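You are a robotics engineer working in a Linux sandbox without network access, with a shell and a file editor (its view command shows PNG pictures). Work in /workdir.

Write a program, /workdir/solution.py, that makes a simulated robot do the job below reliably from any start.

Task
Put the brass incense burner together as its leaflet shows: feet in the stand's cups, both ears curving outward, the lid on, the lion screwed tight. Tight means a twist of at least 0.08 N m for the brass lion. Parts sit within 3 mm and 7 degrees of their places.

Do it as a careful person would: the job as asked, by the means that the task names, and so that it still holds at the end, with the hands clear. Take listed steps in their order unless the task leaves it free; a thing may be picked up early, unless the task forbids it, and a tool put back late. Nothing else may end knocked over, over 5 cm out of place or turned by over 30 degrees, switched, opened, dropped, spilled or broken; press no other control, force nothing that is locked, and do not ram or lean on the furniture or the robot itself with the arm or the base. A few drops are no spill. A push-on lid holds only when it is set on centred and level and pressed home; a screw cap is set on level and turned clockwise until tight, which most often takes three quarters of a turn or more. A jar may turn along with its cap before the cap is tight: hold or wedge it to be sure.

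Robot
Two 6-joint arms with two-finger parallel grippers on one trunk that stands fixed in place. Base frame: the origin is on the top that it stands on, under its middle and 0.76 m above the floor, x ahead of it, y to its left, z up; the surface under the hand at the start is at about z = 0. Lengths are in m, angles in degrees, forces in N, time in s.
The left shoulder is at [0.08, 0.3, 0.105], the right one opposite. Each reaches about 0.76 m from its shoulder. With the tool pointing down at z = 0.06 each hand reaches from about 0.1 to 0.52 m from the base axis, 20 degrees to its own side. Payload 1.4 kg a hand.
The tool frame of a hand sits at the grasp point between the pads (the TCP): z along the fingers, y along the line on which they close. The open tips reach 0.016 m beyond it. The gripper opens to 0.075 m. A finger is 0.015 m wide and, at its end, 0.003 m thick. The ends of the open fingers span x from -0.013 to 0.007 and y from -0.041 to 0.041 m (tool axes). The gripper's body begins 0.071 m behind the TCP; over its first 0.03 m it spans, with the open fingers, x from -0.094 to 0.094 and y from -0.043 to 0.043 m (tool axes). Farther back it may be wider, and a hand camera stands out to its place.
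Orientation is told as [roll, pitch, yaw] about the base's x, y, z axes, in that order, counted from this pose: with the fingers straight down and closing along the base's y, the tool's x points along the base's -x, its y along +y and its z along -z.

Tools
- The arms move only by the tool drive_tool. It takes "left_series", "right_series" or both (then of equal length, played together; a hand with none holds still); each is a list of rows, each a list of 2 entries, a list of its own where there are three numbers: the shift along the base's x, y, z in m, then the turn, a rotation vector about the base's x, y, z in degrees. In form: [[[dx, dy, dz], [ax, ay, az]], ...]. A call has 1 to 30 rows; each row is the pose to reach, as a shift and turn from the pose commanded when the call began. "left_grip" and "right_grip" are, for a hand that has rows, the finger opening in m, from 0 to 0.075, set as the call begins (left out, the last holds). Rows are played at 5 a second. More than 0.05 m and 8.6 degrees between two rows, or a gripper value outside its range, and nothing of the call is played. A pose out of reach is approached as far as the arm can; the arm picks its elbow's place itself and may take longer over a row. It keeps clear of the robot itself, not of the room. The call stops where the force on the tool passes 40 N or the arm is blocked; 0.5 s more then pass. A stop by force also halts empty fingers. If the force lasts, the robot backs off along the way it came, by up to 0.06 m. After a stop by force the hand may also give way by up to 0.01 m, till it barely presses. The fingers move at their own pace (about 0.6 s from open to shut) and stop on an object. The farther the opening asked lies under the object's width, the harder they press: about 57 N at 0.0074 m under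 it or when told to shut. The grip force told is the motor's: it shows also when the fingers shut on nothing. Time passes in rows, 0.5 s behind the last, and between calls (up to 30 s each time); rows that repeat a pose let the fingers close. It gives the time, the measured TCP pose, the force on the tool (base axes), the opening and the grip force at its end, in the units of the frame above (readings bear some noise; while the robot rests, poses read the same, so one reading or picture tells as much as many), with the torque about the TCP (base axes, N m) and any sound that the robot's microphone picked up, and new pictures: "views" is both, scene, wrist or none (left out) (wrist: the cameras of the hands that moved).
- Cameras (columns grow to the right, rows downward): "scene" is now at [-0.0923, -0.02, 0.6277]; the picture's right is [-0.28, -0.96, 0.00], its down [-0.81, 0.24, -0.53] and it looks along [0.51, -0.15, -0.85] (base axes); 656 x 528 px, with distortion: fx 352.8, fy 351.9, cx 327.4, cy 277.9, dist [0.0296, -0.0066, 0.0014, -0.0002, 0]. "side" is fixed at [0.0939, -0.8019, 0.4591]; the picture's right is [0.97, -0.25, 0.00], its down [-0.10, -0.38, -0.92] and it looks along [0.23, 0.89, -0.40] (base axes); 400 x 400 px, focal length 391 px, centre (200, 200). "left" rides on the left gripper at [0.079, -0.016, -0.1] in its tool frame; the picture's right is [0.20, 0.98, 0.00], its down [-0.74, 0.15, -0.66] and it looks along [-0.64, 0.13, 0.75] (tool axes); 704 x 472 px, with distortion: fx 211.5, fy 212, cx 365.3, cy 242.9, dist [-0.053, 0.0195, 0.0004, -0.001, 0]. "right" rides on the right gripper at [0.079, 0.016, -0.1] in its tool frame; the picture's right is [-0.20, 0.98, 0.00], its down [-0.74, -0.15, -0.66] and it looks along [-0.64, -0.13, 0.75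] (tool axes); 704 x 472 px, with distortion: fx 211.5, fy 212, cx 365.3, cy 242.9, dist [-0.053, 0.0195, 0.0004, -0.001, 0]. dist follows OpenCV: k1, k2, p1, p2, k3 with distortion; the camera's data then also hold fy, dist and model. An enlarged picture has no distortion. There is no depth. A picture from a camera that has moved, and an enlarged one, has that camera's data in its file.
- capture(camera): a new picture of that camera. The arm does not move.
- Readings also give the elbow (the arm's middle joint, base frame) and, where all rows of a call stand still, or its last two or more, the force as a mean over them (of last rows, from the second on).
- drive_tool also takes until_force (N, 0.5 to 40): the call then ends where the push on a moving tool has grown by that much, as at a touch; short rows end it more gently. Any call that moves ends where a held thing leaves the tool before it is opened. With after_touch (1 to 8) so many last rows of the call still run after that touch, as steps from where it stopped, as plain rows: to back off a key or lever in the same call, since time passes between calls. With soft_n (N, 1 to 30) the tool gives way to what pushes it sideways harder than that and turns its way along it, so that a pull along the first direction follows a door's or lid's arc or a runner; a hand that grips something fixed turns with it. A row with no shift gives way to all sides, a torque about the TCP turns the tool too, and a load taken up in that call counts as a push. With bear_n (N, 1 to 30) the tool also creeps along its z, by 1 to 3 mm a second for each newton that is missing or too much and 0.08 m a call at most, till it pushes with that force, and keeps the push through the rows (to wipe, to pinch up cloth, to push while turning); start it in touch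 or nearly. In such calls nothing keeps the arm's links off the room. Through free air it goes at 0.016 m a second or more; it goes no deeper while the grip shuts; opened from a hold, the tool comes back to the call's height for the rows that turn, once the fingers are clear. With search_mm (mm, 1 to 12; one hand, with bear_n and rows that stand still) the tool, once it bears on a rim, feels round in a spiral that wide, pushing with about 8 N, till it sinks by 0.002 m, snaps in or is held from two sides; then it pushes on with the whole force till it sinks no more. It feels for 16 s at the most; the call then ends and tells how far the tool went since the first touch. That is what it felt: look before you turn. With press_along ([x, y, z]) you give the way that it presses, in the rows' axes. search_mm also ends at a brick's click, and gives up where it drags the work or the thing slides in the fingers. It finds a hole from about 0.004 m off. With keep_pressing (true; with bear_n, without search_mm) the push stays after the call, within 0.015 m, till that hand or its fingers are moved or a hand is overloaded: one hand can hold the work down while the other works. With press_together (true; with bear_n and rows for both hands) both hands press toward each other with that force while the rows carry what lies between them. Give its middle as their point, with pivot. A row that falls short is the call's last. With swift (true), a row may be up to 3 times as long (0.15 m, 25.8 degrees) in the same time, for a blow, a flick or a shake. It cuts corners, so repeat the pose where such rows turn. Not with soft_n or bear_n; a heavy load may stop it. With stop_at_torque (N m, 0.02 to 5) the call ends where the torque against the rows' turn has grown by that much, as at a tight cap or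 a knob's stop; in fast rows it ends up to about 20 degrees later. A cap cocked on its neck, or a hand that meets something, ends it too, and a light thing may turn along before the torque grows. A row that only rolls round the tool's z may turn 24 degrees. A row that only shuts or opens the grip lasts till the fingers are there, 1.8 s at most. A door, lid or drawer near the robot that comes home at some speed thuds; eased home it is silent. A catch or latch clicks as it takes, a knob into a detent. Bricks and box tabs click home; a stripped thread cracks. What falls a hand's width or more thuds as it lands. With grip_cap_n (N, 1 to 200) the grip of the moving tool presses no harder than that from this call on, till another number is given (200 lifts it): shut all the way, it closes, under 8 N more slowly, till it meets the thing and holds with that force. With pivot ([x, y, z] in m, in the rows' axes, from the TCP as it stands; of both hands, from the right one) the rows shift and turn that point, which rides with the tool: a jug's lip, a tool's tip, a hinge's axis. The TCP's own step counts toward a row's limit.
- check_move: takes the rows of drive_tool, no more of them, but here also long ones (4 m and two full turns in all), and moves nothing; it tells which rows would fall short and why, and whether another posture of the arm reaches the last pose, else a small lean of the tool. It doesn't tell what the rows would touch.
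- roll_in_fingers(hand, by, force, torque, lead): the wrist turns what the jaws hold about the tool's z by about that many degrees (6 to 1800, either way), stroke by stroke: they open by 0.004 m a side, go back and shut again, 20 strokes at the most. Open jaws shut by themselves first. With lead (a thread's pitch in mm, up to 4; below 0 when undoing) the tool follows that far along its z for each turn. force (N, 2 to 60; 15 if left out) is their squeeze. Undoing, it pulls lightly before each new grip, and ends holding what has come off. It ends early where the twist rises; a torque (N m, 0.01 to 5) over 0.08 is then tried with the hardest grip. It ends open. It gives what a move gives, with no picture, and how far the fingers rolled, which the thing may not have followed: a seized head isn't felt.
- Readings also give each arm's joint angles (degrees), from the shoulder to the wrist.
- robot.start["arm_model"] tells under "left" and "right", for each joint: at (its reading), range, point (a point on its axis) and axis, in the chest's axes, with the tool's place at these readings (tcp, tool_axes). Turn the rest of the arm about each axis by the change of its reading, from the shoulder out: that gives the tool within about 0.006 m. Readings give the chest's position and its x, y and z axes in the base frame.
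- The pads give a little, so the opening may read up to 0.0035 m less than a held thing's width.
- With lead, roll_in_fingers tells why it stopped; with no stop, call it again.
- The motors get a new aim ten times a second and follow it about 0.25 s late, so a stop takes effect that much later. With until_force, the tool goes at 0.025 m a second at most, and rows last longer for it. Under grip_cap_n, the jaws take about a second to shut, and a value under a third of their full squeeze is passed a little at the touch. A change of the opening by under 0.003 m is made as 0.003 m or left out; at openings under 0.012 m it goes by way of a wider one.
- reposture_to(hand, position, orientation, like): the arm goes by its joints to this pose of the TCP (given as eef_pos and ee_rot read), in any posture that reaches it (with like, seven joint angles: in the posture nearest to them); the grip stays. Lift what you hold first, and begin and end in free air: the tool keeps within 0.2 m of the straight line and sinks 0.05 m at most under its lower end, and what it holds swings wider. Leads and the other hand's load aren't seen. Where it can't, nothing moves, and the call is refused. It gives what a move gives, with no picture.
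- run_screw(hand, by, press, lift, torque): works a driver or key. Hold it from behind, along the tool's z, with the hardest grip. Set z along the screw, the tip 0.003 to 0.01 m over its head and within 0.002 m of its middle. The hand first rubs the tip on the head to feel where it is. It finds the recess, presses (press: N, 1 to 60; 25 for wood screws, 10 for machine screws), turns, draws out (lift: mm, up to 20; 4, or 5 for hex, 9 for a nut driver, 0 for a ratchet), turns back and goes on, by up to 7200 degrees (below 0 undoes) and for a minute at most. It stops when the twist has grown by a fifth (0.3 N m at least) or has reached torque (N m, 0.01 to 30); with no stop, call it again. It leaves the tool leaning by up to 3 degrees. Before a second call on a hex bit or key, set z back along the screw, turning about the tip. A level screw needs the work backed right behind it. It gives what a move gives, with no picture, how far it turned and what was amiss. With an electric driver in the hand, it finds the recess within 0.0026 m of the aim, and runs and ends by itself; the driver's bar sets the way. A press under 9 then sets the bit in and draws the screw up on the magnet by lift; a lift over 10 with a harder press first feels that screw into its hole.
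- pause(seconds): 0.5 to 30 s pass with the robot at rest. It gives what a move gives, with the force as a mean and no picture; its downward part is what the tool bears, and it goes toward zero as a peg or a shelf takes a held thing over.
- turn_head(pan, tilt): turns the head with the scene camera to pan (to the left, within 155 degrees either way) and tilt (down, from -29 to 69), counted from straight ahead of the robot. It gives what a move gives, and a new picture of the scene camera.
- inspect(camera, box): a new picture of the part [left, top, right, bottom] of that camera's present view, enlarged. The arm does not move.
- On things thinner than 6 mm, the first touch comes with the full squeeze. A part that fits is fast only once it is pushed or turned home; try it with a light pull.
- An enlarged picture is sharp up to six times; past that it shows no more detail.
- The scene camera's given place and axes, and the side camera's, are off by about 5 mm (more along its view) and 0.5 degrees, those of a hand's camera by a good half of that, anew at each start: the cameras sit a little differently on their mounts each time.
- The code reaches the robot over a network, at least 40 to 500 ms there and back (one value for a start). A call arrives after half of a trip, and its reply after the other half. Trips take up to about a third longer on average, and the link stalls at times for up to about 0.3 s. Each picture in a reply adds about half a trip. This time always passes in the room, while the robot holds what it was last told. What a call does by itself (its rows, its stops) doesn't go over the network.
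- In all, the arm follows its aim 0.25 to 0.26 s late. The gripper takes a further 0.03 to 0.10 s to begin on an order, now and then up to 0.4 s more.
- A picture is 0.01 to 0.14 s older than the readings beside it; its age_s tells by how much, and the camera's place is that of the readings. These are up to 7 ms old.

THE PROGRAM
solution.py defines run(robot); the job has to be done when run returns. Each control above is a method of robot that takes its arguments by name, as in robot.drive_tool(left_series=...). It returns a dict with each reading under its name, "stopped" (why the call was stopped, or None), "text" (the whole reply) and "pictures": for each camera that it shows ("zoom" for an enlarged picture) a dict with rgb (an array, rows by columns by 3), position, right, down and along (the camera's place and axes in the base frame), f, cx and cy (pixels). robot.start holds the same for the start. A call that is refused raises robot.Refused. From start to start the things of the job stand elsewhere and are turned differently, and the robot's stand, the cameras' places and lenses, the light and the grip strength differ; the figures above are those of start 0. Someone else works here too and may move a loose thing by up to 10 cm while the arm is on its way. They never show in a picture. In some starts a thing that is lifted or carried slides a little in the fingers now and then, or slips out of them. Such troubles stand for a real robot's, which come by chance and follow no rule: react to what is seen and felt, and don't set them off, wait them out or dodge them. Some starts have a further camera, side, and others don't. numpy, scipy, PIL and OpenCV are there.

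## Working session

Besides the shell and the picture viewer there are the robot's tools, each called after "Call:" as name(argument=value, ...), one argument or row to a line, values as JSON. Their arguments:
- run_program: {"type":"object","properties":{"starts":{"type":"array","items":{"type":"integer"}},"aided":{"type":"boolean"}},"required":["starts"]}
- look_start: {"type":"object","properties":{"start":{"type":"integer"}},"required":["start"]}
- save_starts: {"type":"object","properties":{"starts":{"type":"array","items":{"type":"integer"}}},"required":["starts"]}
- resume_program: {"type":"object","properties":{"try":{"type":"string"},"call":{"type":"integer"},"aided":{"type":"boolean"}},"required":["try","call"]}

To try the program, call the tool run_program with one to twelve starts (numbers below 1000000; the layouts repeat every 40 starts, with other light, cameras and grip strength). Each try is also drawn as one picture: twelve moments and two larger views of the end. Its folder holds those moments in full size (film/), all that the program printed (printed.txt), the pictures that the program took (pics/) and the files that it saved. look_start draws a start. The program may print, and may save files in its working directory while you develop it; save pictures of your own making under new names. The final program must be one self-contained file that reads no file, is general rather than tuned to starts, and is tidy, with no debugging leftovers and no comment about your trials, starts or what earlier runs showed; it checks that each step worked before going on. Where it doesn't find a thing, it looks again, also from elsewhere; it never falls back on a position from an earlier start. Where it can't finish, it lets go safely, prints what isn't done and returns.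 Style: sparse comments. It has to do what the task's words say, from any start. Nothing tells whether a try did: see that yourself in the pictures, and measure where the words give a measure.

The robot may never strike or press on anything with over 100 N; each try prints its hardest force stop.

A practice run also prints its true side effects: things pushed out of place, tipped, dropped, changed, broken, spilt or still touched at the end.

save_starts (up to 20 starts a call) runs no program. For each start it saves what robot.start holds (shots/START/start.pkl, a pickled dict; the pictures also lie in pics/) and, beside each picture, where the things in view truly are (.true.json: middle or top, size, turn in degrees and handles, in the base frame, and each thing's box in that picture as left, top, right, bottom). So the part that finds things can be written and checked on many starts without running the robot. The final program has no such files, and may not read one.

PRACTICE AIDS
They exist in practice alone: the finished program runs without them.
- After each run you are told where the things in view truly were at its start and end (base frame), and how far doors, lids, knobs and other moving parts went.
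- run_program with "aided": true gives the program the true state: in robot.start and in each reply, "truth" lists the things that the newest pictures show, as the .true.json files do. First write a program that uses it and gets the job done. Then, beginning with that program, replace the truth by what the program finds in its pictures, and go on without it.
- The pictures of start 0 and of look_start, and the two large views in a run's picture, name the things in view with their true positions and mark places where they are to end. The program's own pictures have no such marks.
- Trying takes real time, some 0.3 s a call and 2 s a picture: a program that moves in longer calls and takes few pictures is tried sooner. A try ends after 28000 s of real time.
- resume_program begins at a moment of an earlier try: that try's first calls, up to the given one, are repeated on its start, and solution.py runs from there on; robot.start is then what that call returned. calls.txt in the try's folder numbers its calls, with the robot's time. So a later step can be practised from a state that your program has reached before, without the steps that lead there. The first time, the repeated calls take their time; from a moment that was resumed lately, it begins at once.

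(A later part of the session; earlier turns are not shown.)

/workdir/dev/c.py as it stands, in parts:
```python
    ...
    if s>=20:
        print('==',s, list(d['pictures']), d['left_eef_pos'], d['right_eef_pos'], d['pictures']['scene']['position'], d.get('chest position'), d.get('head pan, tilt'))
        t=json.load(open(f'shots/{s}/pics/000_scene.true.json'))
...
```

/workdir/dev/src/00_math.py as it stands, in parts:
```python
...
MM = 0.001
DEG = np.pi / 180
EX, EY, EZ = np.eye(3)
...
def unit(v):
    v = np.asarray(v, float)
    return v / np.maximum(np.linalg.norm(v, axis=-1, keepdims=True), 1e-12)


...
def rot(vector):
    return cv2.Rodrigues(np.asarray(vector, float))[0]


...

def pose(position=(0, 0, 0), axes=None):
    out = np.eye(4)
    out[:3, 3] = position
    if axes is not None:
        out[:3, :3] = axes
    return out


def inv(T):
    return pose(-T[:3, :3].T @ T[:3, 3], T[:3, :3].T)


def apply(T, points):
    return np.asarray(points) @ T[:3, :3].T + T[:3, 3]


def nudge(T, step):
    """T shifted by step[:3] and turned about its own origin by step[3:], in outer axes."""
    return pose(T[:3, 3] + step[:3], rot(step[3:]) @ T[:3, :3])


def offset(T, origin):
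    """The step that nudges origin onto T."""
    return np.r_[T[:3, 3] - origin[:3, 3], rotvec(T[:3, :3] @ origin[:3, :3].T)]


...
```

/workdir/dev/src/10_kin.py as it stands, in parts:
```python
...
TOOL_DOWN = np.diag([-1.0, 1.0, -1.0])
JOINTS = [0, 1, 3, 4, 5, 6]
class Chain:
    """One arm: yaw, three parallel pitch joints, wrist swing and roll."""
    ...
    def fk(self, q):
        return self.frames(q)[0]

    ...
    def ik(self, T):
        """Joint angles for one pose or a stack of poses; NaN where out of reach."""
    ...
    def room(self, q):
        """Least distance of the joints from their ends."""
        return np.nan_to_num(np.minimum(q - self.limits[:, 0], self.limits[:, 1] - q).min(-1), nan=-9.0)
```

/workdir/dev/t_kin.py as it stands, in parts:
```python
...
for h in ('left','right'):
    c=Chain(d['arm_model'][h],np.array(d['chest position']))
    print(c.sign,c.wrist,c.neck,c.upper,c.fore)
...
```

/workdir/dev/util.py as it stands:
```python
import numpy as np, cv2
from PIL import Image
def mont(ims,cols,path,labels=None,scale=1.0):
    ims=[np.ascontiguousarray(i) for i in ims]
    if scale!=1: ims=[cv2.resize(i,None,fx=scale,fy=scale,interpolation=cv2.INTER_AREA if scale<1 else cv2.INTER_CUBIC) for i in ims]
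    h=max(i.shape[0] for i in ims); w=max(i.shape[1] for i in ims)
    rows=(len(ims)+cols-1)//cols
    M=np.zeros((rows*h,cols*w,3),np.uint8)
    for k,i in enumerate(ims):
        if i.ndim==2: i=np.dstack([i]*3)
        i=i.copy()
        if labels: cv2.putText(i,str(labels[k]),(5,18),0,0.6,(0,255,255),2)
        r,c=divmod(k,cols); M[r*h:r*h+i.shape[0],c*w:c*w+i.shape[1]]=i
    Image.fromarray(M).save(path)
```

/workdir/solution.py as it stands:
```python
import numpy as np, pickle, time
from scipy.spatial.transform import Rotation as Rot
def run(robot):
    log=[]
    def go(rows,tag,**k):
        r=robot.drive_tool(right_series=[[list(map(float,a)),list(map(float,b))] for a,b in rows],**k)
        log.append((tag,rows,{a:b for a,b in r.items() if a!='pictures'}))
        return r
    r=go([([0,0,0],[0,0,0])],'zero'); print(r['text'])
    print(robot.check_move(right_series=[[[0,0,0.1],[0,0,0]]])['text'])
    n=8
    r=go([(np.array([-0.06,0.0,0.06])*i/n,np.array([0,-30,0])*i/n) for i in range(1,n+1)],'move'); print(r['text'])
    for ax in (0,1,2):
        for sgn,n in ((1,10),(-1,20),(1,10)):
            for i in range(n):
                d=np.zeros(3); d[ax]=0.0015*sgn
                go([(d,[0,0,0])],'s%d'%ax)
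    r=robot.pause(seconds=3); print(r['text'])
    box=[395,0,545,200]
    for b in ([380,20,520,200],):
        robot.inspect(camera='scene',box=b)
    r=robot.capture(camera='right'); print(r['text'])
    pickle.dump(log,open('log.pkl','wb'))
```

```bash
cd /workdir/dev; cat > exp/base.py <<'E'

import pickle
LOG=[]
def tool_pose(p,heading,tilt,roll=0):
    return pose(p,rot(EZ*heading)@rot(-EY*tilt)@rot(EZ*roll)@TOOL_DOWN)
def read_pose(r,h):
    return pose(r[h+'_eef_pos'],Rotation.from_euler('xyz',r[h+'_ee_rot'],degrees=True).as_matrix()@TOOL_DOWN)
class H:
    def __init__(s,robot,h):
        s.robot=robot; s.h=h; s.r=robot.start
        s.c=Chain(s.r['arm_model'][h],np.array(s.r['chest position']))
        T=read_pose(s.r,h)
        s.set(T)
    def set(s,T):
        e=Rotation.from_matrix(T[:3,:3]@TOOL_DOWN.T).as_euler('xyz',degrees=True)
        s.r=s.robot.reposture_to(hand=s.h,position=T[:3,3].tolist(),orientation=e.tolist())
        s.cmd=T
        print('set',s.h,np.round(offset(read_pose(s.r,s.h),T)/np.r_[[MM]*3,[DEG]*3],1))
    def q(s): return np.array(s.r[s.h+'_joint angles'])[JOINTS]*DEG
    def rows(s,Ts,grip=None,**k):
        for i in range(0,len(Ts),30):
            rows=[]
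            for T in Ts[i:i+30]:
                d=offset(T,s.cmd); rows.append([d[:3].tolist(),(d[3:]/DEG).tolist()])
            kw={s.h+'_series':rows}
            if grip is not None: kw[s.h+'_grip']=grip
            s.r=s.robot.drive_tool(**kw,**k)
            s.cmd=T
            if s.r['stopped']: print('STOP',s.r['stopped'])
        return s.r
    def joint(s,T,**k):
        a,b=s.c.ik(s.cmd),s.c.ik(T)
        d=offset(T,s.cmd)
        n=int(max(np.linalg.norm(d[:3])/0.03,np.linalg.norm(d[3:])/(6*DEG),np.abs(a-b).max()/(5*DEG)))+1
        return s.rows([s.c.fk(a+(b-a)*i/n) for i in range(1,n+1)],**k)
    def line(s,T,step=0.02,**k):
        d=offset(T,s.cmd)
        n=int(max(np.linalg.norm(d[:3])/step,np.linalg.norm(d[3:])/(6*DEG)))+1
        return s.rows([nudge(s.cmd,d*i/n) for i in range(1,n+1)],**k)
    def high(s,T):
        W=apply(T,s.c.wrist); hd=np.arctan2(W[1]-s.c.base[1],W[0]-s.c.base[0])
        return tool_pose([s.c.base[0]+0.25*np.cos(hd),s.c.base[1]+0.25*np.sin(hd),0.28],hd,45*DEG)
    def via(s,T,**k):
        s.joint(s.high(s.cmd)); s.joint(s.high(T)); return s.joint(T,**k)
    def park(s):
        hd=np.sign(s.c.base[1])*50*DEG
        T=tool_pose([s.c.base[0]+0.2*np.cos(hd),s.c.base[1]+0.2*np.sin(hd),0.25],hd,35*DEG)
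        s.via(T)
def proj(p,P):
    d=np.asarray(P)-p['position']; z=d@p['along']
    x,y=d@p['right']/z,d@p['down']/z
    if 'dist' in p:
        k1,k2,p1,p2,k3=p['dist']; r=x*x+y*y; g=1+k1*r+k2*r*r
        x,y=x*g+2*p1*x*y+p2*(r+2*x*x),y*g+p1*(r+2*y*y)+2*p2*x*y
    return np.stack([p['f']*x+p['cx'],p.get('fy',p['f'])*y+p['cy']],-1)
def zoom(robot,cam,full,P,rad,tag,extra=None):
    pts=np.array(P)+rad*unit(np.random.RandomState(0).randn(200,3))
    uv=proj(full,pts); h,w=full['rgb'].shape[:2]
    b=[max(uv[:,0].min(),0),max(uv[:,1].min(),0),min(uv[:,0].max(),w),min(uv[:,1].max(),h)]
    r=robot.inspect(camera=cam,box=[int(x) for x in b])
    LOG.append(dict(tag=tag,cam=cam,pic=r['pictures']['zoom'],truth=r.get('truth'),**(extra or {})))
    return r['pictures']['zoom']
def things(r): 
    out={}
    for t in r['truth']:
        n=t['name'].split()[-1]
        while n in out: n+='2'
        out[n]=t
    return out
def mount(r,h):
    p=r['pictures'][h]
    return inv(read_pose(r,h))@pose(p['position'],np.array([p['right'],p['down'],p['along']]).T)
def save(): pickle.dump(LOG,open('log.pkl','wb'))
E
cat > exp/e1.py <<'E'
def run(robot):
    s=robot.start; T=things(s)
    L,R=H(robot,'left'),H(robot,'right')
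    L.park(); R.park()
    full=robot.capture(camera='scene')['pictures']['scene']
    LOG.append(dict(tag='full',cam='scene',pic=full,truth=s['truth']))
    RAD=dict(stand=.07,bowl=.075,lid=.04,ear=.05,ear2=.05,lion=.03,block=.08)
    for n,rad in RAD.items(): zoom(robot,'scene',full,T[n]['centre'],rad,n)
    for n,rad in RAD.items():
        try: zoom(robot,'side',s['pictures']['side'],T[n]['centre'],rad,n)
        except Exception as e: print(e)
    lf=T['leaflet']; Tl=pose(lf['centre'],rot(EZ*lf['yaw']*DEG))
    for hand in (R,L):
        M=mount(s,hand.h)
        for n,rad in RAD.items():
            if n in('ear2','block'): continue
            P=np.array(T[n]['centre']); hd0=np.arctan2(P[1]-hand.c.base[1],P[0]-hand.c.base[0])
            for els,dh in (((10,15,20,30),-35),((10,15,20,30),35),((70,60,50),0)):
                for el,dist,dd in itertools.product(els,(rad*1.5+0.1,rad*1.5+0.15,rad*1.5+0.2),(dh,dh/2)):
                    hd=hd0+dd*DEG
                    cam=P-dist*np.array([np.cos(el*DEG)*np.cos(hd),np.cos(el*DEG)*np.sin(hd),-np.sin(el*DEG)])
                    X=tool_pose([0,0,0],hd,(74-el)*DEG); X[:3,3]=cam-X[:3,:3]@M[:3,3]
                    if hand.c.room(hand.c.ik(X))<3*DEG: continue
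                    pts=apply(X,np.array([[0,0,0.016],[0,0,-.04],[0,0,-.08],[.08,0,-.1],[-.04,0,-.1],[-.04,0,-.16]]))
                    ok=pts[:,2].min()>0.06 and apply(inv(Tl),pts)[:,1].max()<-0.14
                    for m,rr in RAD.items():
                        c=np.array(T[m]['centre'])
                        if ((np.linalg.norm(pts[:,:2]-c[:2],axis=1)<rr+0.06)&(pts[:,2]<T[m]['foot_top_z'][1]+0.055)).any(): ok=False
                    if not ok: continue
                    r=hand.via(X,views='wrist'); p=r['pictures'][hand.h]
                    ex=dict(q=hand.q(),read=read_pose(r,hand.h),cmd=hand.cmd)
                    LOG.append(dict(tag='full',cam=hand.h,pic=p,truth=r['truth'],**ex))
                    zoom(robot,hand.h,p,P,rad,n,ex)
                    print(hand.h,n,el,dist,dd,np.round((hand.q()-hand.c.ik(X))/DEG,1))
                    break
        hand.park()
    save()
E
cat > mk.sh <<'E'
#!/bin/bash
cd /workdir/dev; cat "$@" > ../solution.py
E
chmod +x mk.sh; ./mk.sh src/00_math.py src/10_kin.py exp/base.py exp/e1.py
```

```text
(no output)
```

Call:
run_program(
  starts=[8],
  aided=true,
)

```text
start 8: the program crashed; ended at 219 s after 102 calls; force stops 0; side effects: none; picture: runs/005_start8/film.png
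truly, at the start (base frame, m): burner stand middle [0.164, -0.101, 0.017], turned 164.0 degrees; burner bowl middle [0.392, -0.276, 0.052], turned -32.0 degrees; burner lid middle [0.252, 0.028, 0.025], turned -103.0 degrees; burner ear middle [0.463, -0.16, 0.053], turned 43.0 degrees; burner ear middle [0.342, -0.045, 0.012], turned 115.0 degrees; brass lion middle [0.245, -0.188, 0.023], turned -44.0 degrees; wooden ear block middle [0.476, -0.196, 0.014], turned -47.0 degrees; lotus seed dish middle [0.576, 0.527, 0.023], turned 145.0 degrees; burner leaflet middle [0.487, 0.077, 0.133], turned -45.0 degrees; sweets box leaflet middle [0.602, 0.291, 0.133], turned 135.0 degrees; dining chair middle [0.267, 0.568, -0.342], turned 45.0 degrees; dining chair middle [0.491, -0.348, -0.342], turned -132.0 degrees; sweets box lid middle [0.601, 0.707, 0.041], turned 135.0 degrees
truly, at the end (base frame, m): burner stand middle [0.164, -0.101, 0.017], turned 164.0 degrees; burner bowl middle [0.392, -0.276, 0.052], turned -32.0 degrees; burner lid middle [0.252, 0.028, 0.025], turned -103.0 degrees; burner ear middle [0.463, -0.16, 0.053], turned 43.0 degrees; burner ear middle [0.342, -0.045, 0.012], turned 115.0 degrees; brass lion middle [0.245, -0.188, 0.023], turned -44.0 degrees; fish sauce bottle cap middle [-0.156, -0.198, 0.264], turned 155.0 degrees; fish sauce bottle middle [-0.156, -0.198, 0.134], turned 155.0 degrees
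set left [ 0.   0.1 -0.1  0.   0.   0.1]
set right [ 0.1  0.3  0.  -0.  -0.1  0.1]
right stand 30 0.20500000000000002 -35 [ 0.2  0.3 -0.7  0.9 -1.6 -1.6]
right stand 30 0.255 35 [ 0.2  0.6 -1.  -0.3  1.8  1.4]
right stand 70 0.20500000000000002 0 [ 0.1 -0.6 -0.4 -0.7  0.2  0.8]
right bowl 10 0.3125 -17.5 [ 0.2  0.5 -1.   0.3 -1.5 -0.3]
right bowl 10 0.3125 17.5 [ 0.4 -0.1 -0.5 -1.6  2.   3. ]
right bowl 60 0.26249999999999996 0 [-0.6 -0.3  1.  -1.2 -0.3  0.6]
right lid 10 0.26 -35 [ 0.3  0.  -1.2  1.7 -1.4 -0.5]
right lid 20 0.26 17.5 [ 0.4  0.2 -0.6  2.4  1.8  1.4]
right lid 70 0.21 0 [-0.3 -1.5  2.2 -1.4 -0.3  0.3]
right ear 10 0.275 -35 [ 0.4 -0.6 -0.9  1.9 -1.9 -1.4]
right ear 30 0.275 35 [-0.1 -0.4 -1.1  1.4  1.8  1.4]
right ear 50 0.275 0 [-0.3 -0.4  1.2 -0.9  0.2  0.6]
right lion 30 0.245 -35 [ 0.2  0.  -0.7 -0.6 -1.4 -1.1]
right lion 30 0.245 35 [-0.1  0.4 -0.7 -0.7  1.4  1.3]
right lion 70 0.245 0 [-0.3 -0.5 -0.8 -0.7 -0.4  1. ]
left stand 30 0.20500000000000002 -35 [-0.  -0.2 -1.   1.2  1.1  1. ]
left stand 10 0.30500000000000005 35 [  0.   -9.8 -26.7  18.  -42.7 -48. ]
left stand 60 0.20500000000000002 0 [ 48.8 -50.7  38.7  -9.7  21.   25.6]
Traceback (most recent call last):
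  File "solution.py", line 236, in run
    zoom(robot,hand.h,p,P,rad,n,ex)
    ~~~~^^^^^^^^^^^^^^^^^^^^^^^^^^^
  File "solution.py", line 190, in zoom
    r=robot.inspect(camera=cam,box=[int(x) for x in b])
Refused: 716 is not a number from 0 to 704
```

```bash
cd /workdir; ls runs/005_start8/pics | grep png | tr '\n' ' '; tail -12 runs/005_start8/calls.txt | cut -c1-200; cd dev; python3 -c "
from util import *
import glob
f=sorted(glob.glob('../runs/005_start8/pics/*zoom.png'))
print(len(f))
g=f[14:29]
mont([np.array(Image.open(x).convert('RGB')) for x in g],3,'v1.png',[x.split('/')[-1][:3] for x in g],0.8)
"
```

```text
000_left.png 000_right.png 000_scene.png 000_side.png 011_scene.png 012_zoom.png 013_zoom.png 014_zoom.png 015_zoom.png 016_zoom.png 017_zoom.png 018_zoom.png 019_zoom.png 020_zoom.png 021_zoom.png 022_zoom.png 023_zoom.png 025_zoom.png 026_zoom.png 030_right.png 031_zoom.png 035_right.png 037_zoom.png 041_right.png 042_zoom.png 046_right.png 047_zoom.png 052_right.png 053_zoom.png 057_right.png 059_zoom.png 063_right.png 064_zoom.png 068_right.png 070_zoom.png 073_right.png 075_zoom.png 078_right.png 080_zoom.png 084_right.png 085_zoom.png 089_right.png 090_zoom.png 094_right.png 095_zoom.png 099_right.png 101_zoom.png 104_right.png 106_zoom.png 113_left.png 114_zoom.png 117_left.png 119_zoom.png 122_left.png 123_zoom.png 126_left.png 90 199.8 s inspect
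91 202.5 s drive_tool
92 206.1 s drive_tool
93 208.1 s drive_tool
94 208.6 s inspect
95 209.8 s drive_tool
96 210.8 s drive_tool
97 211.8 s drive_tool
98 212.2 s inspect
99 214.6 s drive_tool
100 215.6 s drive_tool
101 218.5 s drive_tool
32
```

View /workdir/dev/v1.png

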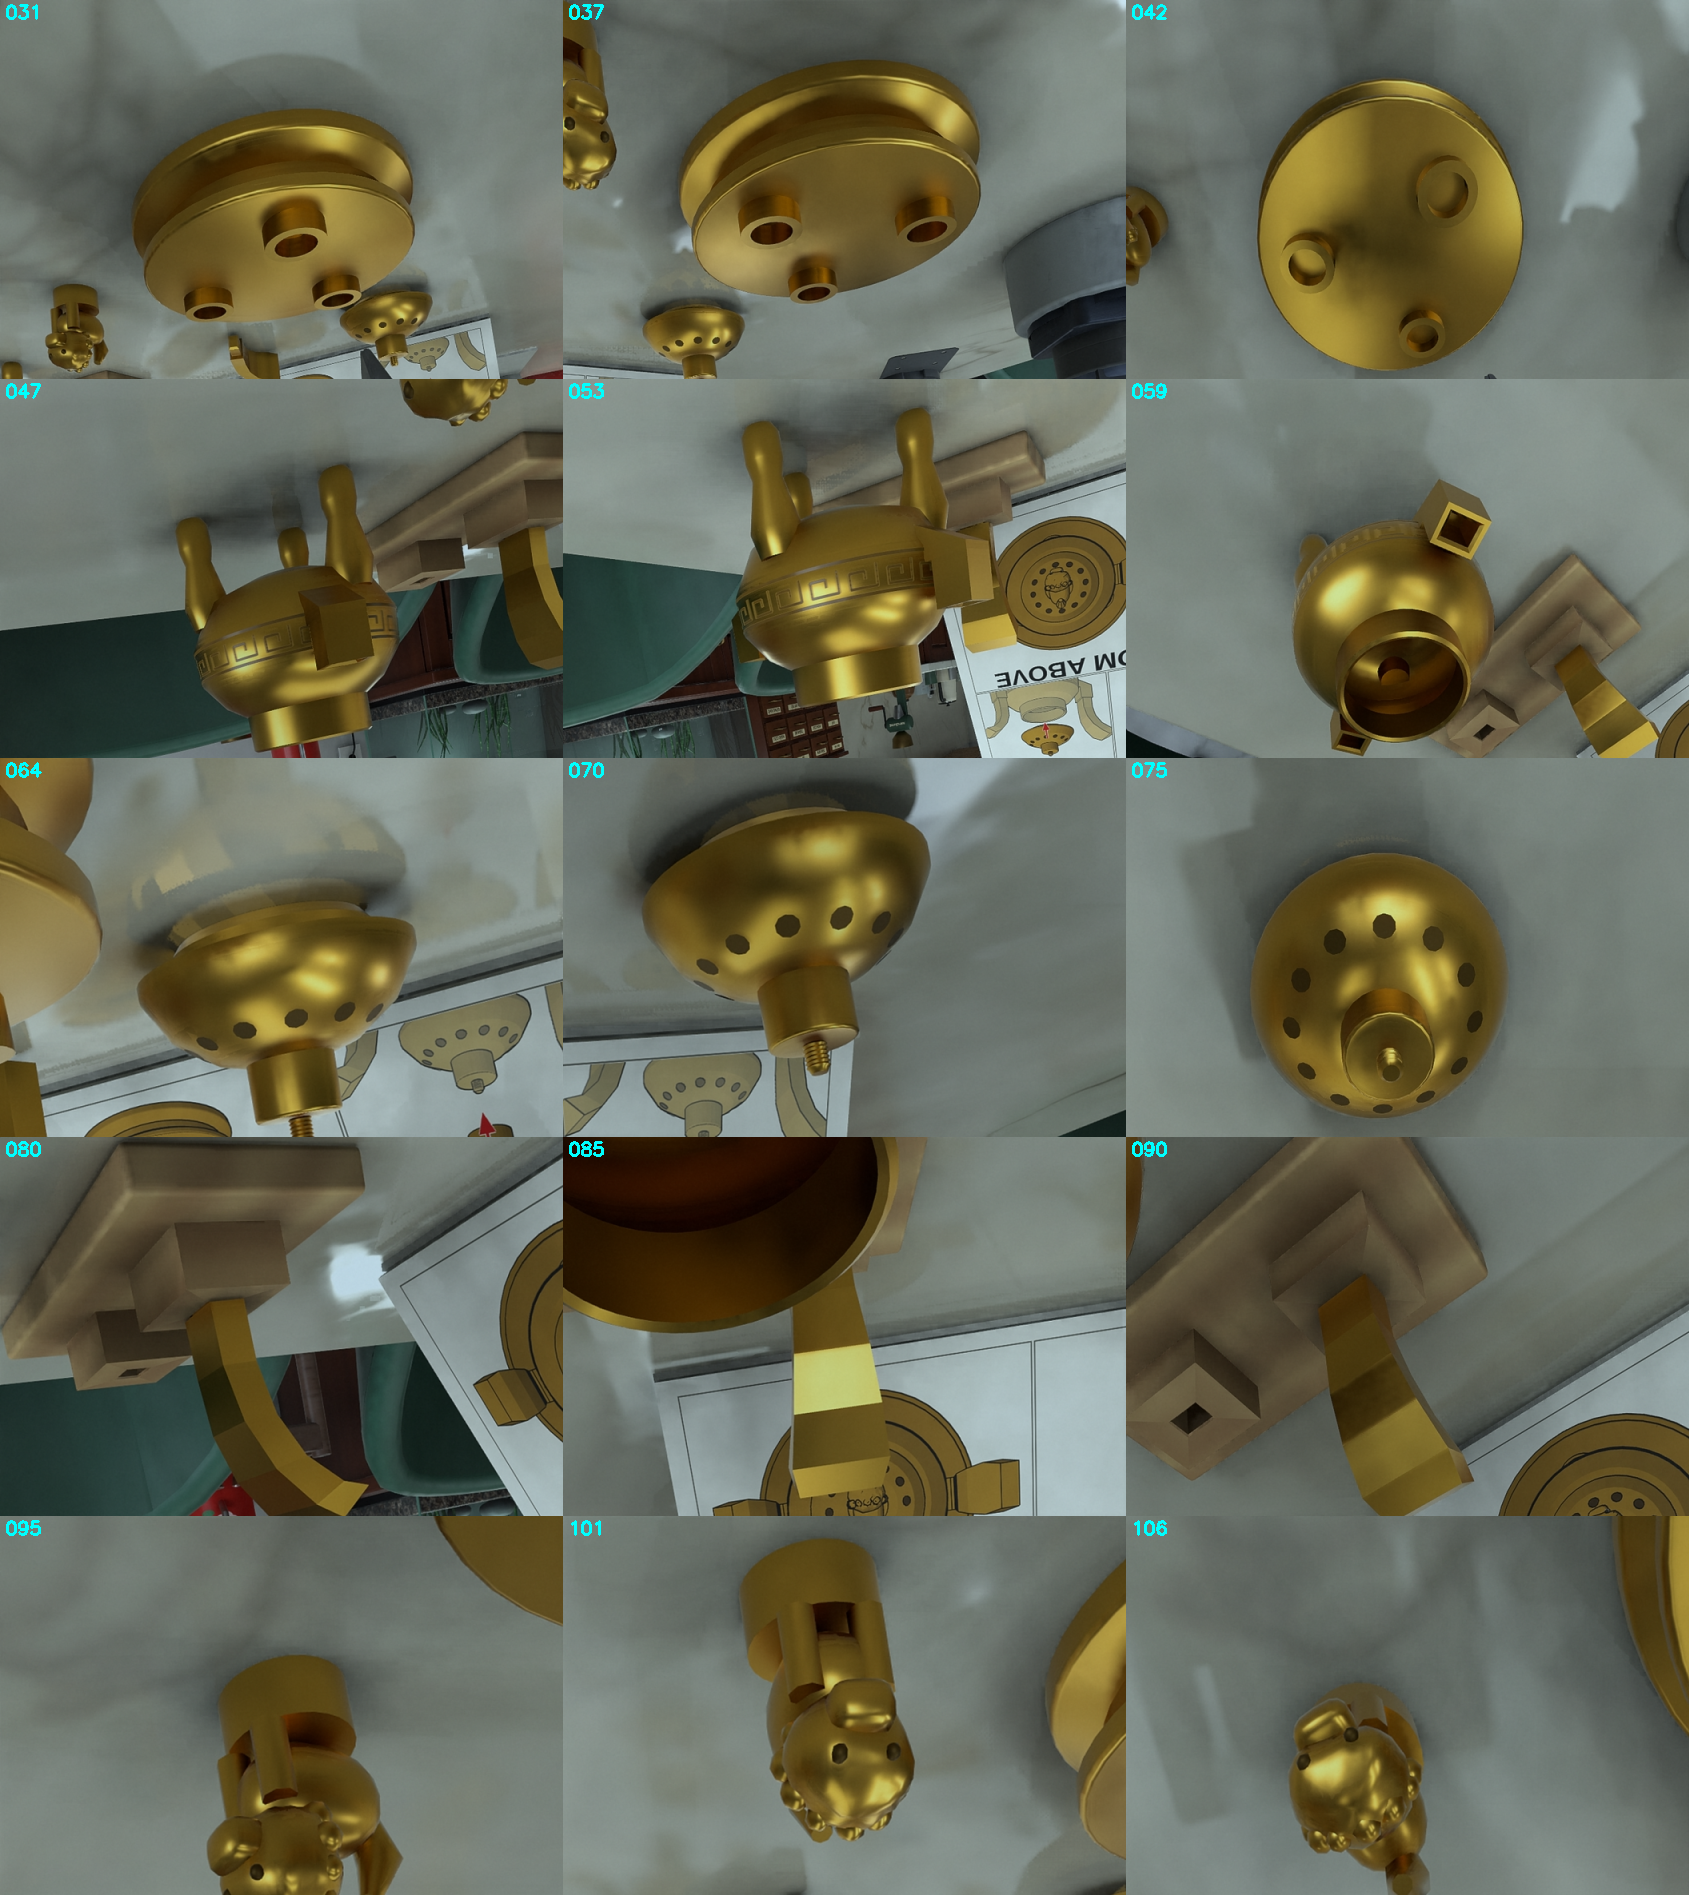

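```bash
cd /workdir/dev; cat > src/20_mesh.py <<'E'


# ---------------------------------------------------------------- meshes (millimetres in, metres out)

def lathe(profile, at=(0, 0, 0), axis=EZ, sides=48):
    """Rings of a turned body, from (radius, height) pairs that run counter-clockwise round its section."""
    axis = unit(axis)
    u = unit(np.cross(EY if abs(axis[1]) < 0.9 else EZ, axis))
    turn = np.arange(sides)[:, None] * 2 * np.pi / sides
    circle = np.cos(turn) * u + np.sin(turn) * np.cross(axis, u)
    return np.array([at + max(r, 1e-3) * circle + h * axis for r, h in profile])


def rod(start, end, r0, r1=None, sides=12):
    axis = np.subtract(end, start)
    length = np.linalg.norm(axis)
    return lathe([(0, 0), (r0, 0), (r1 or r0, length), (0, length)], start, axis, sides)


def egg(centre, radii, lean=0, sides=20):
    arc = np.linspace(0, np.pi, sides // 2 + 1)
    ball = lathe(zip(np.sin(arc), -np.cos(arc)), sides=sides)
    return (ball * radii) @ rot(EX * lean * DEG).T + centre


def oblong(x, y, z, half_x, half_y, lean=0):
    corners = np.array([[1, -1, 0], [1, 1, 0], [-1, 1, 0], [-1, -1, 0]]) * [half_x, half_y, 0]
    return corners @ rot(EY * lean * DEG).T + [x, y, z]


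def capped(rings):
    rings = np.array(rings, float)
    ends = [r.mean(0) + (r - r.mean(0)) * 1e-4 for r in (rings[0], rings[-1])]
    return np.array([ends[0], *rings, ends[1]])


def box(x, y, z0, z1, half_x, half_y):
    return capped([oblong(x, y, z, half_x, half_y) for z in (z0, z1)])


class Shape:
    """Quads and edges of a body that is made of several stacks of rings."""

    def __init__(self, stacks, crease=32):
        quads, normals, edges, sides = [], [], [], []
        for rings in stacks:
            rings = rings * MM
            ahead = np.roll(rings, -1, 1)
            q = np.stack([rings[:-1], ahead[:-1], ahead[1:], rings[1:]], 2)
            n = unit(np.cross(q[:, :, 2] - q[:, :, 0], q[:, :, 3] - q[:, :, 1]))
            quads.append(q.reshape(-1, 4, 3))
            normals.append(n.reshape(-1, 3))
            edges += [np.stack([rings[1:-1], ahead[1:-1]], 2), np.stack([rings[:-1], rings[1:]], 2)]
            sides += [np.stack([n[:-1], n[1:]], 2), np.stack([n, np.roll(n, 1, 1)], 2)]
        self.quads, self.normals = np.concatenate(quads), np.concatenate(normals)
        self.edges = np.concatenate([e.reshape(-1, 2, 3) for e in edges])
        self.sides = np.concatenate([s.reshape(-1, 2, 3) for s in sides])
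        self.sharp = (self.sides[:, 0] * self.sides[:, 1]).sum(1) < np.cos(crease * DEG)
        self.stacks = [rings * MM for rings in stacks]
        corners = self.quads.reshape(-1, 3)
        self.middle = (corners.min(0) + corners.max(0)) / 2
        self.radius = np.linalg.norm(corners - self.middle, axis=1).max()

    def cloud(self, spacing):
        """Points all over the surface."""
        points = []
        for q in self.quads:
            across = max(np.linalg.norm(q[1] - q[0]), np.linalg.norm(q[2] - q[3]))
            s = np.linspace(0, 1, int(across / spacing * 1.5) + 2)[:, None, None]
            t = np.linspace(0, 1, int(np.linalg.norm(q[3] - q[0]) / spacing * 1.5) + 2)[:, None]
            points.append(((q[0] + s * (q[1] - q[0])) * (1 - t) + (q[3] + s * (q[2] - q[3])) * t).reshape(-1, 3))
        points = np.concatenate(points)
        return points[np.unique(np.round(points / spacing), axis=0, return_index=True)[1]]
E
cat > src/30_vision.py <<'E'


# ---------------------------------------------------------------- fitting meshes to pictures

class Body:
    """A rigid thing with a pose, and the doubt (six standard deviations) about it before a fit."""

    def __init__(self, T, shape=None, doubt=None):
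        self.T, self.shape, self.doubt = T, shape, doubt


def doubt(xy, z, tilt, yaw):
    return np.array([xy * MM, xy * MM, z * MM, tilt * DEG, tilt * DEG, yaw * DEG])


def camera_pose(picture):
    axes = np.array([picture["right"], picture["down"], picture["along"]]).T
    return pose(picture["position"], Rotation.from_matrix(axes).as_matrix())


def brassiness(rgb):
    red, green, blue = np.moveaxis(rgb, -1, 0)
    return (np.minimum(red, 1.5 * green) - blue) / (red + blue + 12)


class View:
    """An undistorted picture from a camera that rides on a body."""

    def __init__(self, picture, body, mount=None):
        self.body, self.mount = body, np.eye(4) if mount is None else mount
        self.f = np.array([picture["f"], picture.get("fy", picture["f"])])
        self.centre = np.array([picture["cx"], picture["cy"]]) - 0.5
        self.lens = picture.get("dist")
        self.matrix = np.array([[self.f[0], 0, self.centre[0]], [0, self.f[1], self.centre[1]], [0, 0, 1]])
        self.rgb = np.asarray(picture["rgb"])
        if self.lens is not None:
            self.rgb = cv2.undistort(self.rgb, self.matrix, np.array(self.lens, float))
        self.size = np.array(self.rgb.shape[1::-1])
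        self.blurred = {}

    @property
    def T(self):
        return self.body.T @ self.mount

    def project(self, points):
        p = apply(inv(self.T), points)
        return p[..., :2] / np.maximum(p[..., 2:], 1e-3) * self.f + self.centre

    def rays(self, pixels):
        xy = (np.asarray(pixels, float) - self.centre) / self.f
        return np.concatenate([xy, np.ones_like(xy[..., :1])], -1) @ self.T[:3, :3].T

    def on_level(self, pixels, height):
        rays, eye = self.rays(pixels), self.T[:3, 3]
        return eye + rays * (height - eye[2]) / np.minimum(rays[..., 2:], -1e-3)

    def inside(self, pixels, margin=0):
        return ((pixels > margin) & (pixels < self.size - 1 - margin)).all(-1)

    def smooth(self, scale):
        if scale not in self.blurred:
            self.blurred[scale] = cv2.GaussianBlur(self.rgb.astype(np.float32), (0, 0), 0.6 * scale)
        return self.blurred[scale]

    def hidden(self, points, bodies):
        """Which of these points lie behind one of the bodies."""
        eye = self.T[:3, 3]
        covered = np.zeros(len(points), bool)
        for body in bodies:
            back, shape = inv(body.T), body.shape
            local_eye = apply(back, eye)
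            rays = apply(back, points) - local_eye
            near = np.flatnonzero(~covered & (np.linalg.norm(
                np.cross(unit(rays), shape.middle - local_eye), axis=1) < shape.radius))
            if not len(near):
                continue
            reach = ((shape.quads[:, 0] - local_eye) * shape.normals).sum(1)
            front = reach < 0
            quads, rays = shape.quads[front] - local_eye, rays[near]
            walls = unit(np.cross(quads, np.roll(quads, -1, 1)) * 1e6).astype(np.float32)
            probe = rays.astype(np.float32)
            i, j = np.nonzero((probe @ walls[:, 0].T <= 0) & (probe @ walls[:, 2].T <= 0))
            hit = ((probe[i] * walls[j, 1]).sum(1) <= 0) & ((probe[i] * walls[j, 3]).sum(1) <= 0)
            i, j = i[hit], j[hit]
            share = reach[front][j] / np.minimum((rays[i] * shape.normals[front][j]).sum(1), -1e-12)
            covered[near[i[(1 - share) * np.linalg.norm(rays[i], axis=1) > 0.5 * MM]]] = True
        return covered

    def contour(self, body, blockers, count=260):
        """Visible outline and crease points of a body: places, picture normals, outline flags, sources."""
        shape, eye = body.shape, apply(inv(body.T), self.T[:3, 3])
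        ray = unit(shape.edges.mean(1) - eye)
        facing = (shape.sides * ray[:, None]).sum(2) < 0
        outline = facing[:, 0] != facing[:, 1]
        index = np.flatnonzero(outline | (shape.sharp & facing[:, 0]))
        normal = np.cross(shape.edges[index, 1] - shape.edges[index, 0], ray[index])
        length = np.cumsum(np.linalg.norm(normal, axis=1))
        step = np.interp((np.arange(2 * count) + 0.5) * length[-1] / (2 * count),
                         np.r_[0, length], np.arange(len(index) + 1))
        index, normal, share = index[step.astype(int)], unit(normal[step.astype(int)]), step[:, None] % 1
        outward = unit(shape.sides[index].sum(1))
        normal *= np.where((normal * outward).sum(1) < 0, -1, 1)[:, None]
        local = shape.edges[index, 0] * (1 - share) + shape.edges[index, 1] * share
        points = apply(body.T, local)
        keep = np.flatnonzero(self.inside(self.project(points), 4))
        lifted = local + 0.15 * MM * np.where(outline[index, None], normal, outward)
        keep = keep[~self.hidden(apply(body.T, lifted[keep]), blockers)]
        across = unit((normal[keep] @ body.T[:3, :3].T @ self.T[:3, :3])[:, :2])
        return points[keep], across, outline[index[keep]], (index[keep], share[keep])

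    def edges_near(self, pixels, across, outline, span):
        """The four likeliest edges on each point's normal: offsets in pixels and strengths."""
        scale = max(1, int(round(span / 9)))
        reach = int(np.ceil(span / scale)) + 4
        steps = np.arange(-reach, reach + 1) * scale
        line = pixels[:, None] + steps[:, None] * across[:, None]
        along = across[:, None, ::-1] * [1, -1] * 1.5 * scale
        colour = sum(cv2.remap(self.smooth(scale), (line + k * along).astype(np.float32), None,
                               cv2.INTER_LINEAR, borderMode=cv2.BORDER_REPLICATE) for k in (-1, 0, 1)) / 3
        slope = np.linalg.norm(np.gradient(colour, axis=1), axis=2)
        brass = np.clip((brassiness(colour) - 0.2) / 0.3, 0, 1)

        def at(values, k):
            return values[:, 3 + k:values.shape[1] - 3 + k]

        before, here, after = at(slope, -1), at(slope, 0), at(slope, 1)
        ridge = np.maximum(here - np.minimum(at(slope, -3), at(slope, 3)) - 0.7, 0)
        strength = ridge / (ridge + 0.04 * (at(colour.max(2), 0) + 40))
        inner, outer = at(brass, -2), at(brass, 2)
        strength *= np.where(outline[:, None], 0.45 * inner + 0.55 * np.maximum(inner - outer, 0),
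                             0.45 * np.minimum(inner, outer))
        strength *= (here > before) & (here >= after)
        place = steps[3:-3] + scale * np.clip(
            0.5 * (after - before) / np.maximum(2 * here - before - after, 1e-6), -0.5, 0.5)
        best = np.argsort(-strength, 1)[:, :4]
        return np.take_along_axis(place, best, 1), np.take_along_axis(strength, best, 1)


class Match:
    """The edges found near one body's contour in one view."""

    def __init__(self, view, body, blockers, span):
        self.view, self.body = view, body
        self.points, across, self.outline, self.source = view.contour(body, blockers)
        self.valid = len(self.points) >= 12
        if not self.valid:
            return
        T = view.T
        p = apply(inv(T), self.points)
        self.pixels, self.across = view.project(self.points), across
        self.pull = (np.c_[across, -(across * p[:, :2] / p[:, 2:]).sum(1)] * view.f[0] / p[:, 2:]) @ T[:3, :3].T
        self.per_mm = np.median(view.f[0] / p[:, 2]) * MM
        self.span = max(span * self.per_mm, 2.5)
        self.grain = max(0.7, 0.2 * self.per_mm)
        self.places, self.strengths = view.edges_near(self.pixels, across, self.outline, self.span)

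    def jacobian(self, free):
        J = np.zeros((len(self.points), 6 * len(free)))
        for body, sign in ((self.body, 1), (self.view.body, -1)):
            if body in free:
                k = 6 * free.index(body)
                J[:, k:k + 6] += sign * np.c_[self.pull, np.cross(self.points - body.T[:3, 3], self.pull)]
        return J

    def targets(self, moved, width):
        """Where each point is drawn to and how firmly."""
        width = max(width * self.span, self.grain)
        like = self.strengths * np.exp(-0.5 * ((self.places - moved[:, None]) / width) ** 2)
        total = like.sum(1) + 1e-9
        return (like * self.places).sum(1) / total, total / (total + 0.25) * 0.25 / width ** 2

    def support(self):
        """How much of the contour lies on an edge, from 0 to 1."""
        near = np.exp(-0.5 * (self.places / (1.5 * self.grain)) ** 2)
        return (np.minimum(self.strengths / 0.2, 1) * near).max(1).mean()


def fit(views, bodies, free, blockers=(), spans=(5, 2.5, 1.2, 1.2), links=()):
    """Moves the free bodies till the meshes lie on the pictures' edges. Returns each body's support per view.

    A link (body, carrier, relative pose, doubt) keeps a body near its place on another."""
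    start = [body.T for body in free]
    blockers = [*bodies, *(b for b in blockers if b not in bodies)]
    for span in spans:
        matches = [m for m in (Match(v, b, blockers, span) for v in views for b in bodies) if m.valid]
        jacobians = [m.jacobian(free) for m in matches]
        weights = 1 / np.concatenate([body.doubt for body in free])
        prior = [np.diag(weights)]
        wanted = [np.concatenate([offset(T, body.T) for T, body in zip(start, free)]) * weights]
        for body, carrier, relative, slack in links:
            rows = np.zeros((6, 6 * len(free)))
            i, j = 6 * free.index(body), 6 * free.index(carrier)
            rows[:, i:i + 6], rows[:, j:j + 6] = np.eye(6), -np.eye(6)
            rows[:3, j + 3:j + 6] = np.cross(body.T[:3, 3] - carrier.T[:3, 3], np.eye(3)).T
            prior.append(rows / slack[:, None])
            wanted.append(offset(carrier.T @ relative, body.T) / slack)
        prior, wanted = np.vstack(prior), np.concatenate(wanted)
        step = np.zeros(6 * len(free))
        for width in np.geomspace(0.6, 0.15, 14):
            A, b = prior.T @ prior, prior.T @ wanted
            for match, J in zip(matches, jacobians):
                goal, weight = match.targets(J @ step, width)
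                A += (J.T * weight) @ J
                b += J.T @ (weight * goal)
            step = np.linalg.solve(A, b)
        for k, body in enumerate(free):
            body.T = nudge(body.T, step[6 * k:6 * k + 6])
    return {(v, b): m.support() for v in views for b in bodies for m in [Match(v, b, blockers, 1)] if m.valid}
E
cat > lib.py <<'E'
import sys,glob,json,pickle,time
sys.path.insert(0,'/workdir/dev')
from util import *
for f in sorted(glob.glob('/workdir/dev/src/[0-3]*.py')): exec(compile(open(f).read(),f,'exec'))
np.set_printoptions(precision=2,suppress=True,linewidth=180)
U=np.r_[[MM]*3,[DEG]*3]
def load(run,n):
    f=glob.glob(f'/workdir/runs/{run}*/pics/{n:03d}_*.png')[0]
    p=json.load(open(f[:-4]+'.json')); p['rgb']=np.array(Image.open(f).convert('RGB')); return p
def draw(view,bodies,blockers=(),k=1,col=(0,255,255),count=500,crop=None,flip=False):
    im=cv2.resize(view.rgb,None,fx=k,fy=k,interpolation=cv2.INTER_CUBIC) if k!=1 else view.rgb.copy()
    allp=[]
    for b in bodies:
        P,a,o,_=view.contour(b,list(bodies)+list(blockers),count)
        uv=(view.project(P)+0.5)*k-0.5; allp.append(uv)
        for (u,v),oo in zip(uv,o): im[int(round(v)),int(round(u))]=col if oo else (255,0,255); im[int(round(v)),min(int(round(u))+1,im.shape[1]-1)]=col if oo else (255,0,255)
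    if crop is not None and sum(map(len,allp)):
        uv=np.vstack(allp); lo=np.maximum(uv.min(0)-crop,0).astype(int); hi=(uv.max(0)+crop).astype(int)
        im=im[lo[1]:hi[1],lo[0]:hi[0]]
    return im[::-1,::-1] if flip else im
def rectify(view,T,x,y,ppm=6,grid=5):
    xs=np.arange(x[0]*ppm,x[1]*ppm)/ppm; ys=np.arange(y[1]*ppm,y[0]*ppm,-1)/ppm
    X,Y=np.meshgrid(xs,ys); uv=view.project(apply(T,np.dstack([X,Y,0*X])*MM))
    im=cv2.remap(view.rgb,uv.astype(np.float32),None,cv2.INTER_CUBIC)
    im=np.clip(im.astype(float)*1.3,0,255).astype(np.uint8)
    for a in range(int(np.ceil(x[0]/grid))*grid,x[1],grid):
        for b in range(int(np.ceil(y[0]/grid))*grid,y[1],grid):
            cv2.circle(im,(int((a-x[0])*ppm),int((y[1]-b)*ppm)),1 if (a%10 or b%10) else 2,(0,255,255) if a and b else (255,0,0),-1)
        if a%10==0: cv2.putText(im,str(a),(int((a-x[0])*ppm)-8,im.shape[0]-4),0,0.4,(255,255,255),1)
    for b in range(int(np.ceil(y[0]/10))*10,y[1],10): cv2.putText(im,str(b),(2,int((y[1]-b)*ppm)+4),0,0.4,(255,255,255),1)
    return im
E
cat > t1.py <<'E'
from lib import *
z=pickle.load(open('/workdir/runs/003_start3/z.pkl','rb'))
def V(p): return View(p,Body(camera_pose(p)))
ims=[]
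v=V(load('005',16)); ims.append(rectify(v,pose([0.342,-0.045,0.010],rot(EZ*115*DEG)),(-35,35),(-55,55),7))
v=V(z['lion2']); ims.append(rectify(v,pose([0.155,-0.051,0.010],rot(EZ*75*DEG)),(-35,35),(-35,35),10))
mont(ims,2,'v1.png')
E
python3 t1.py
```

```text
(no output)
```

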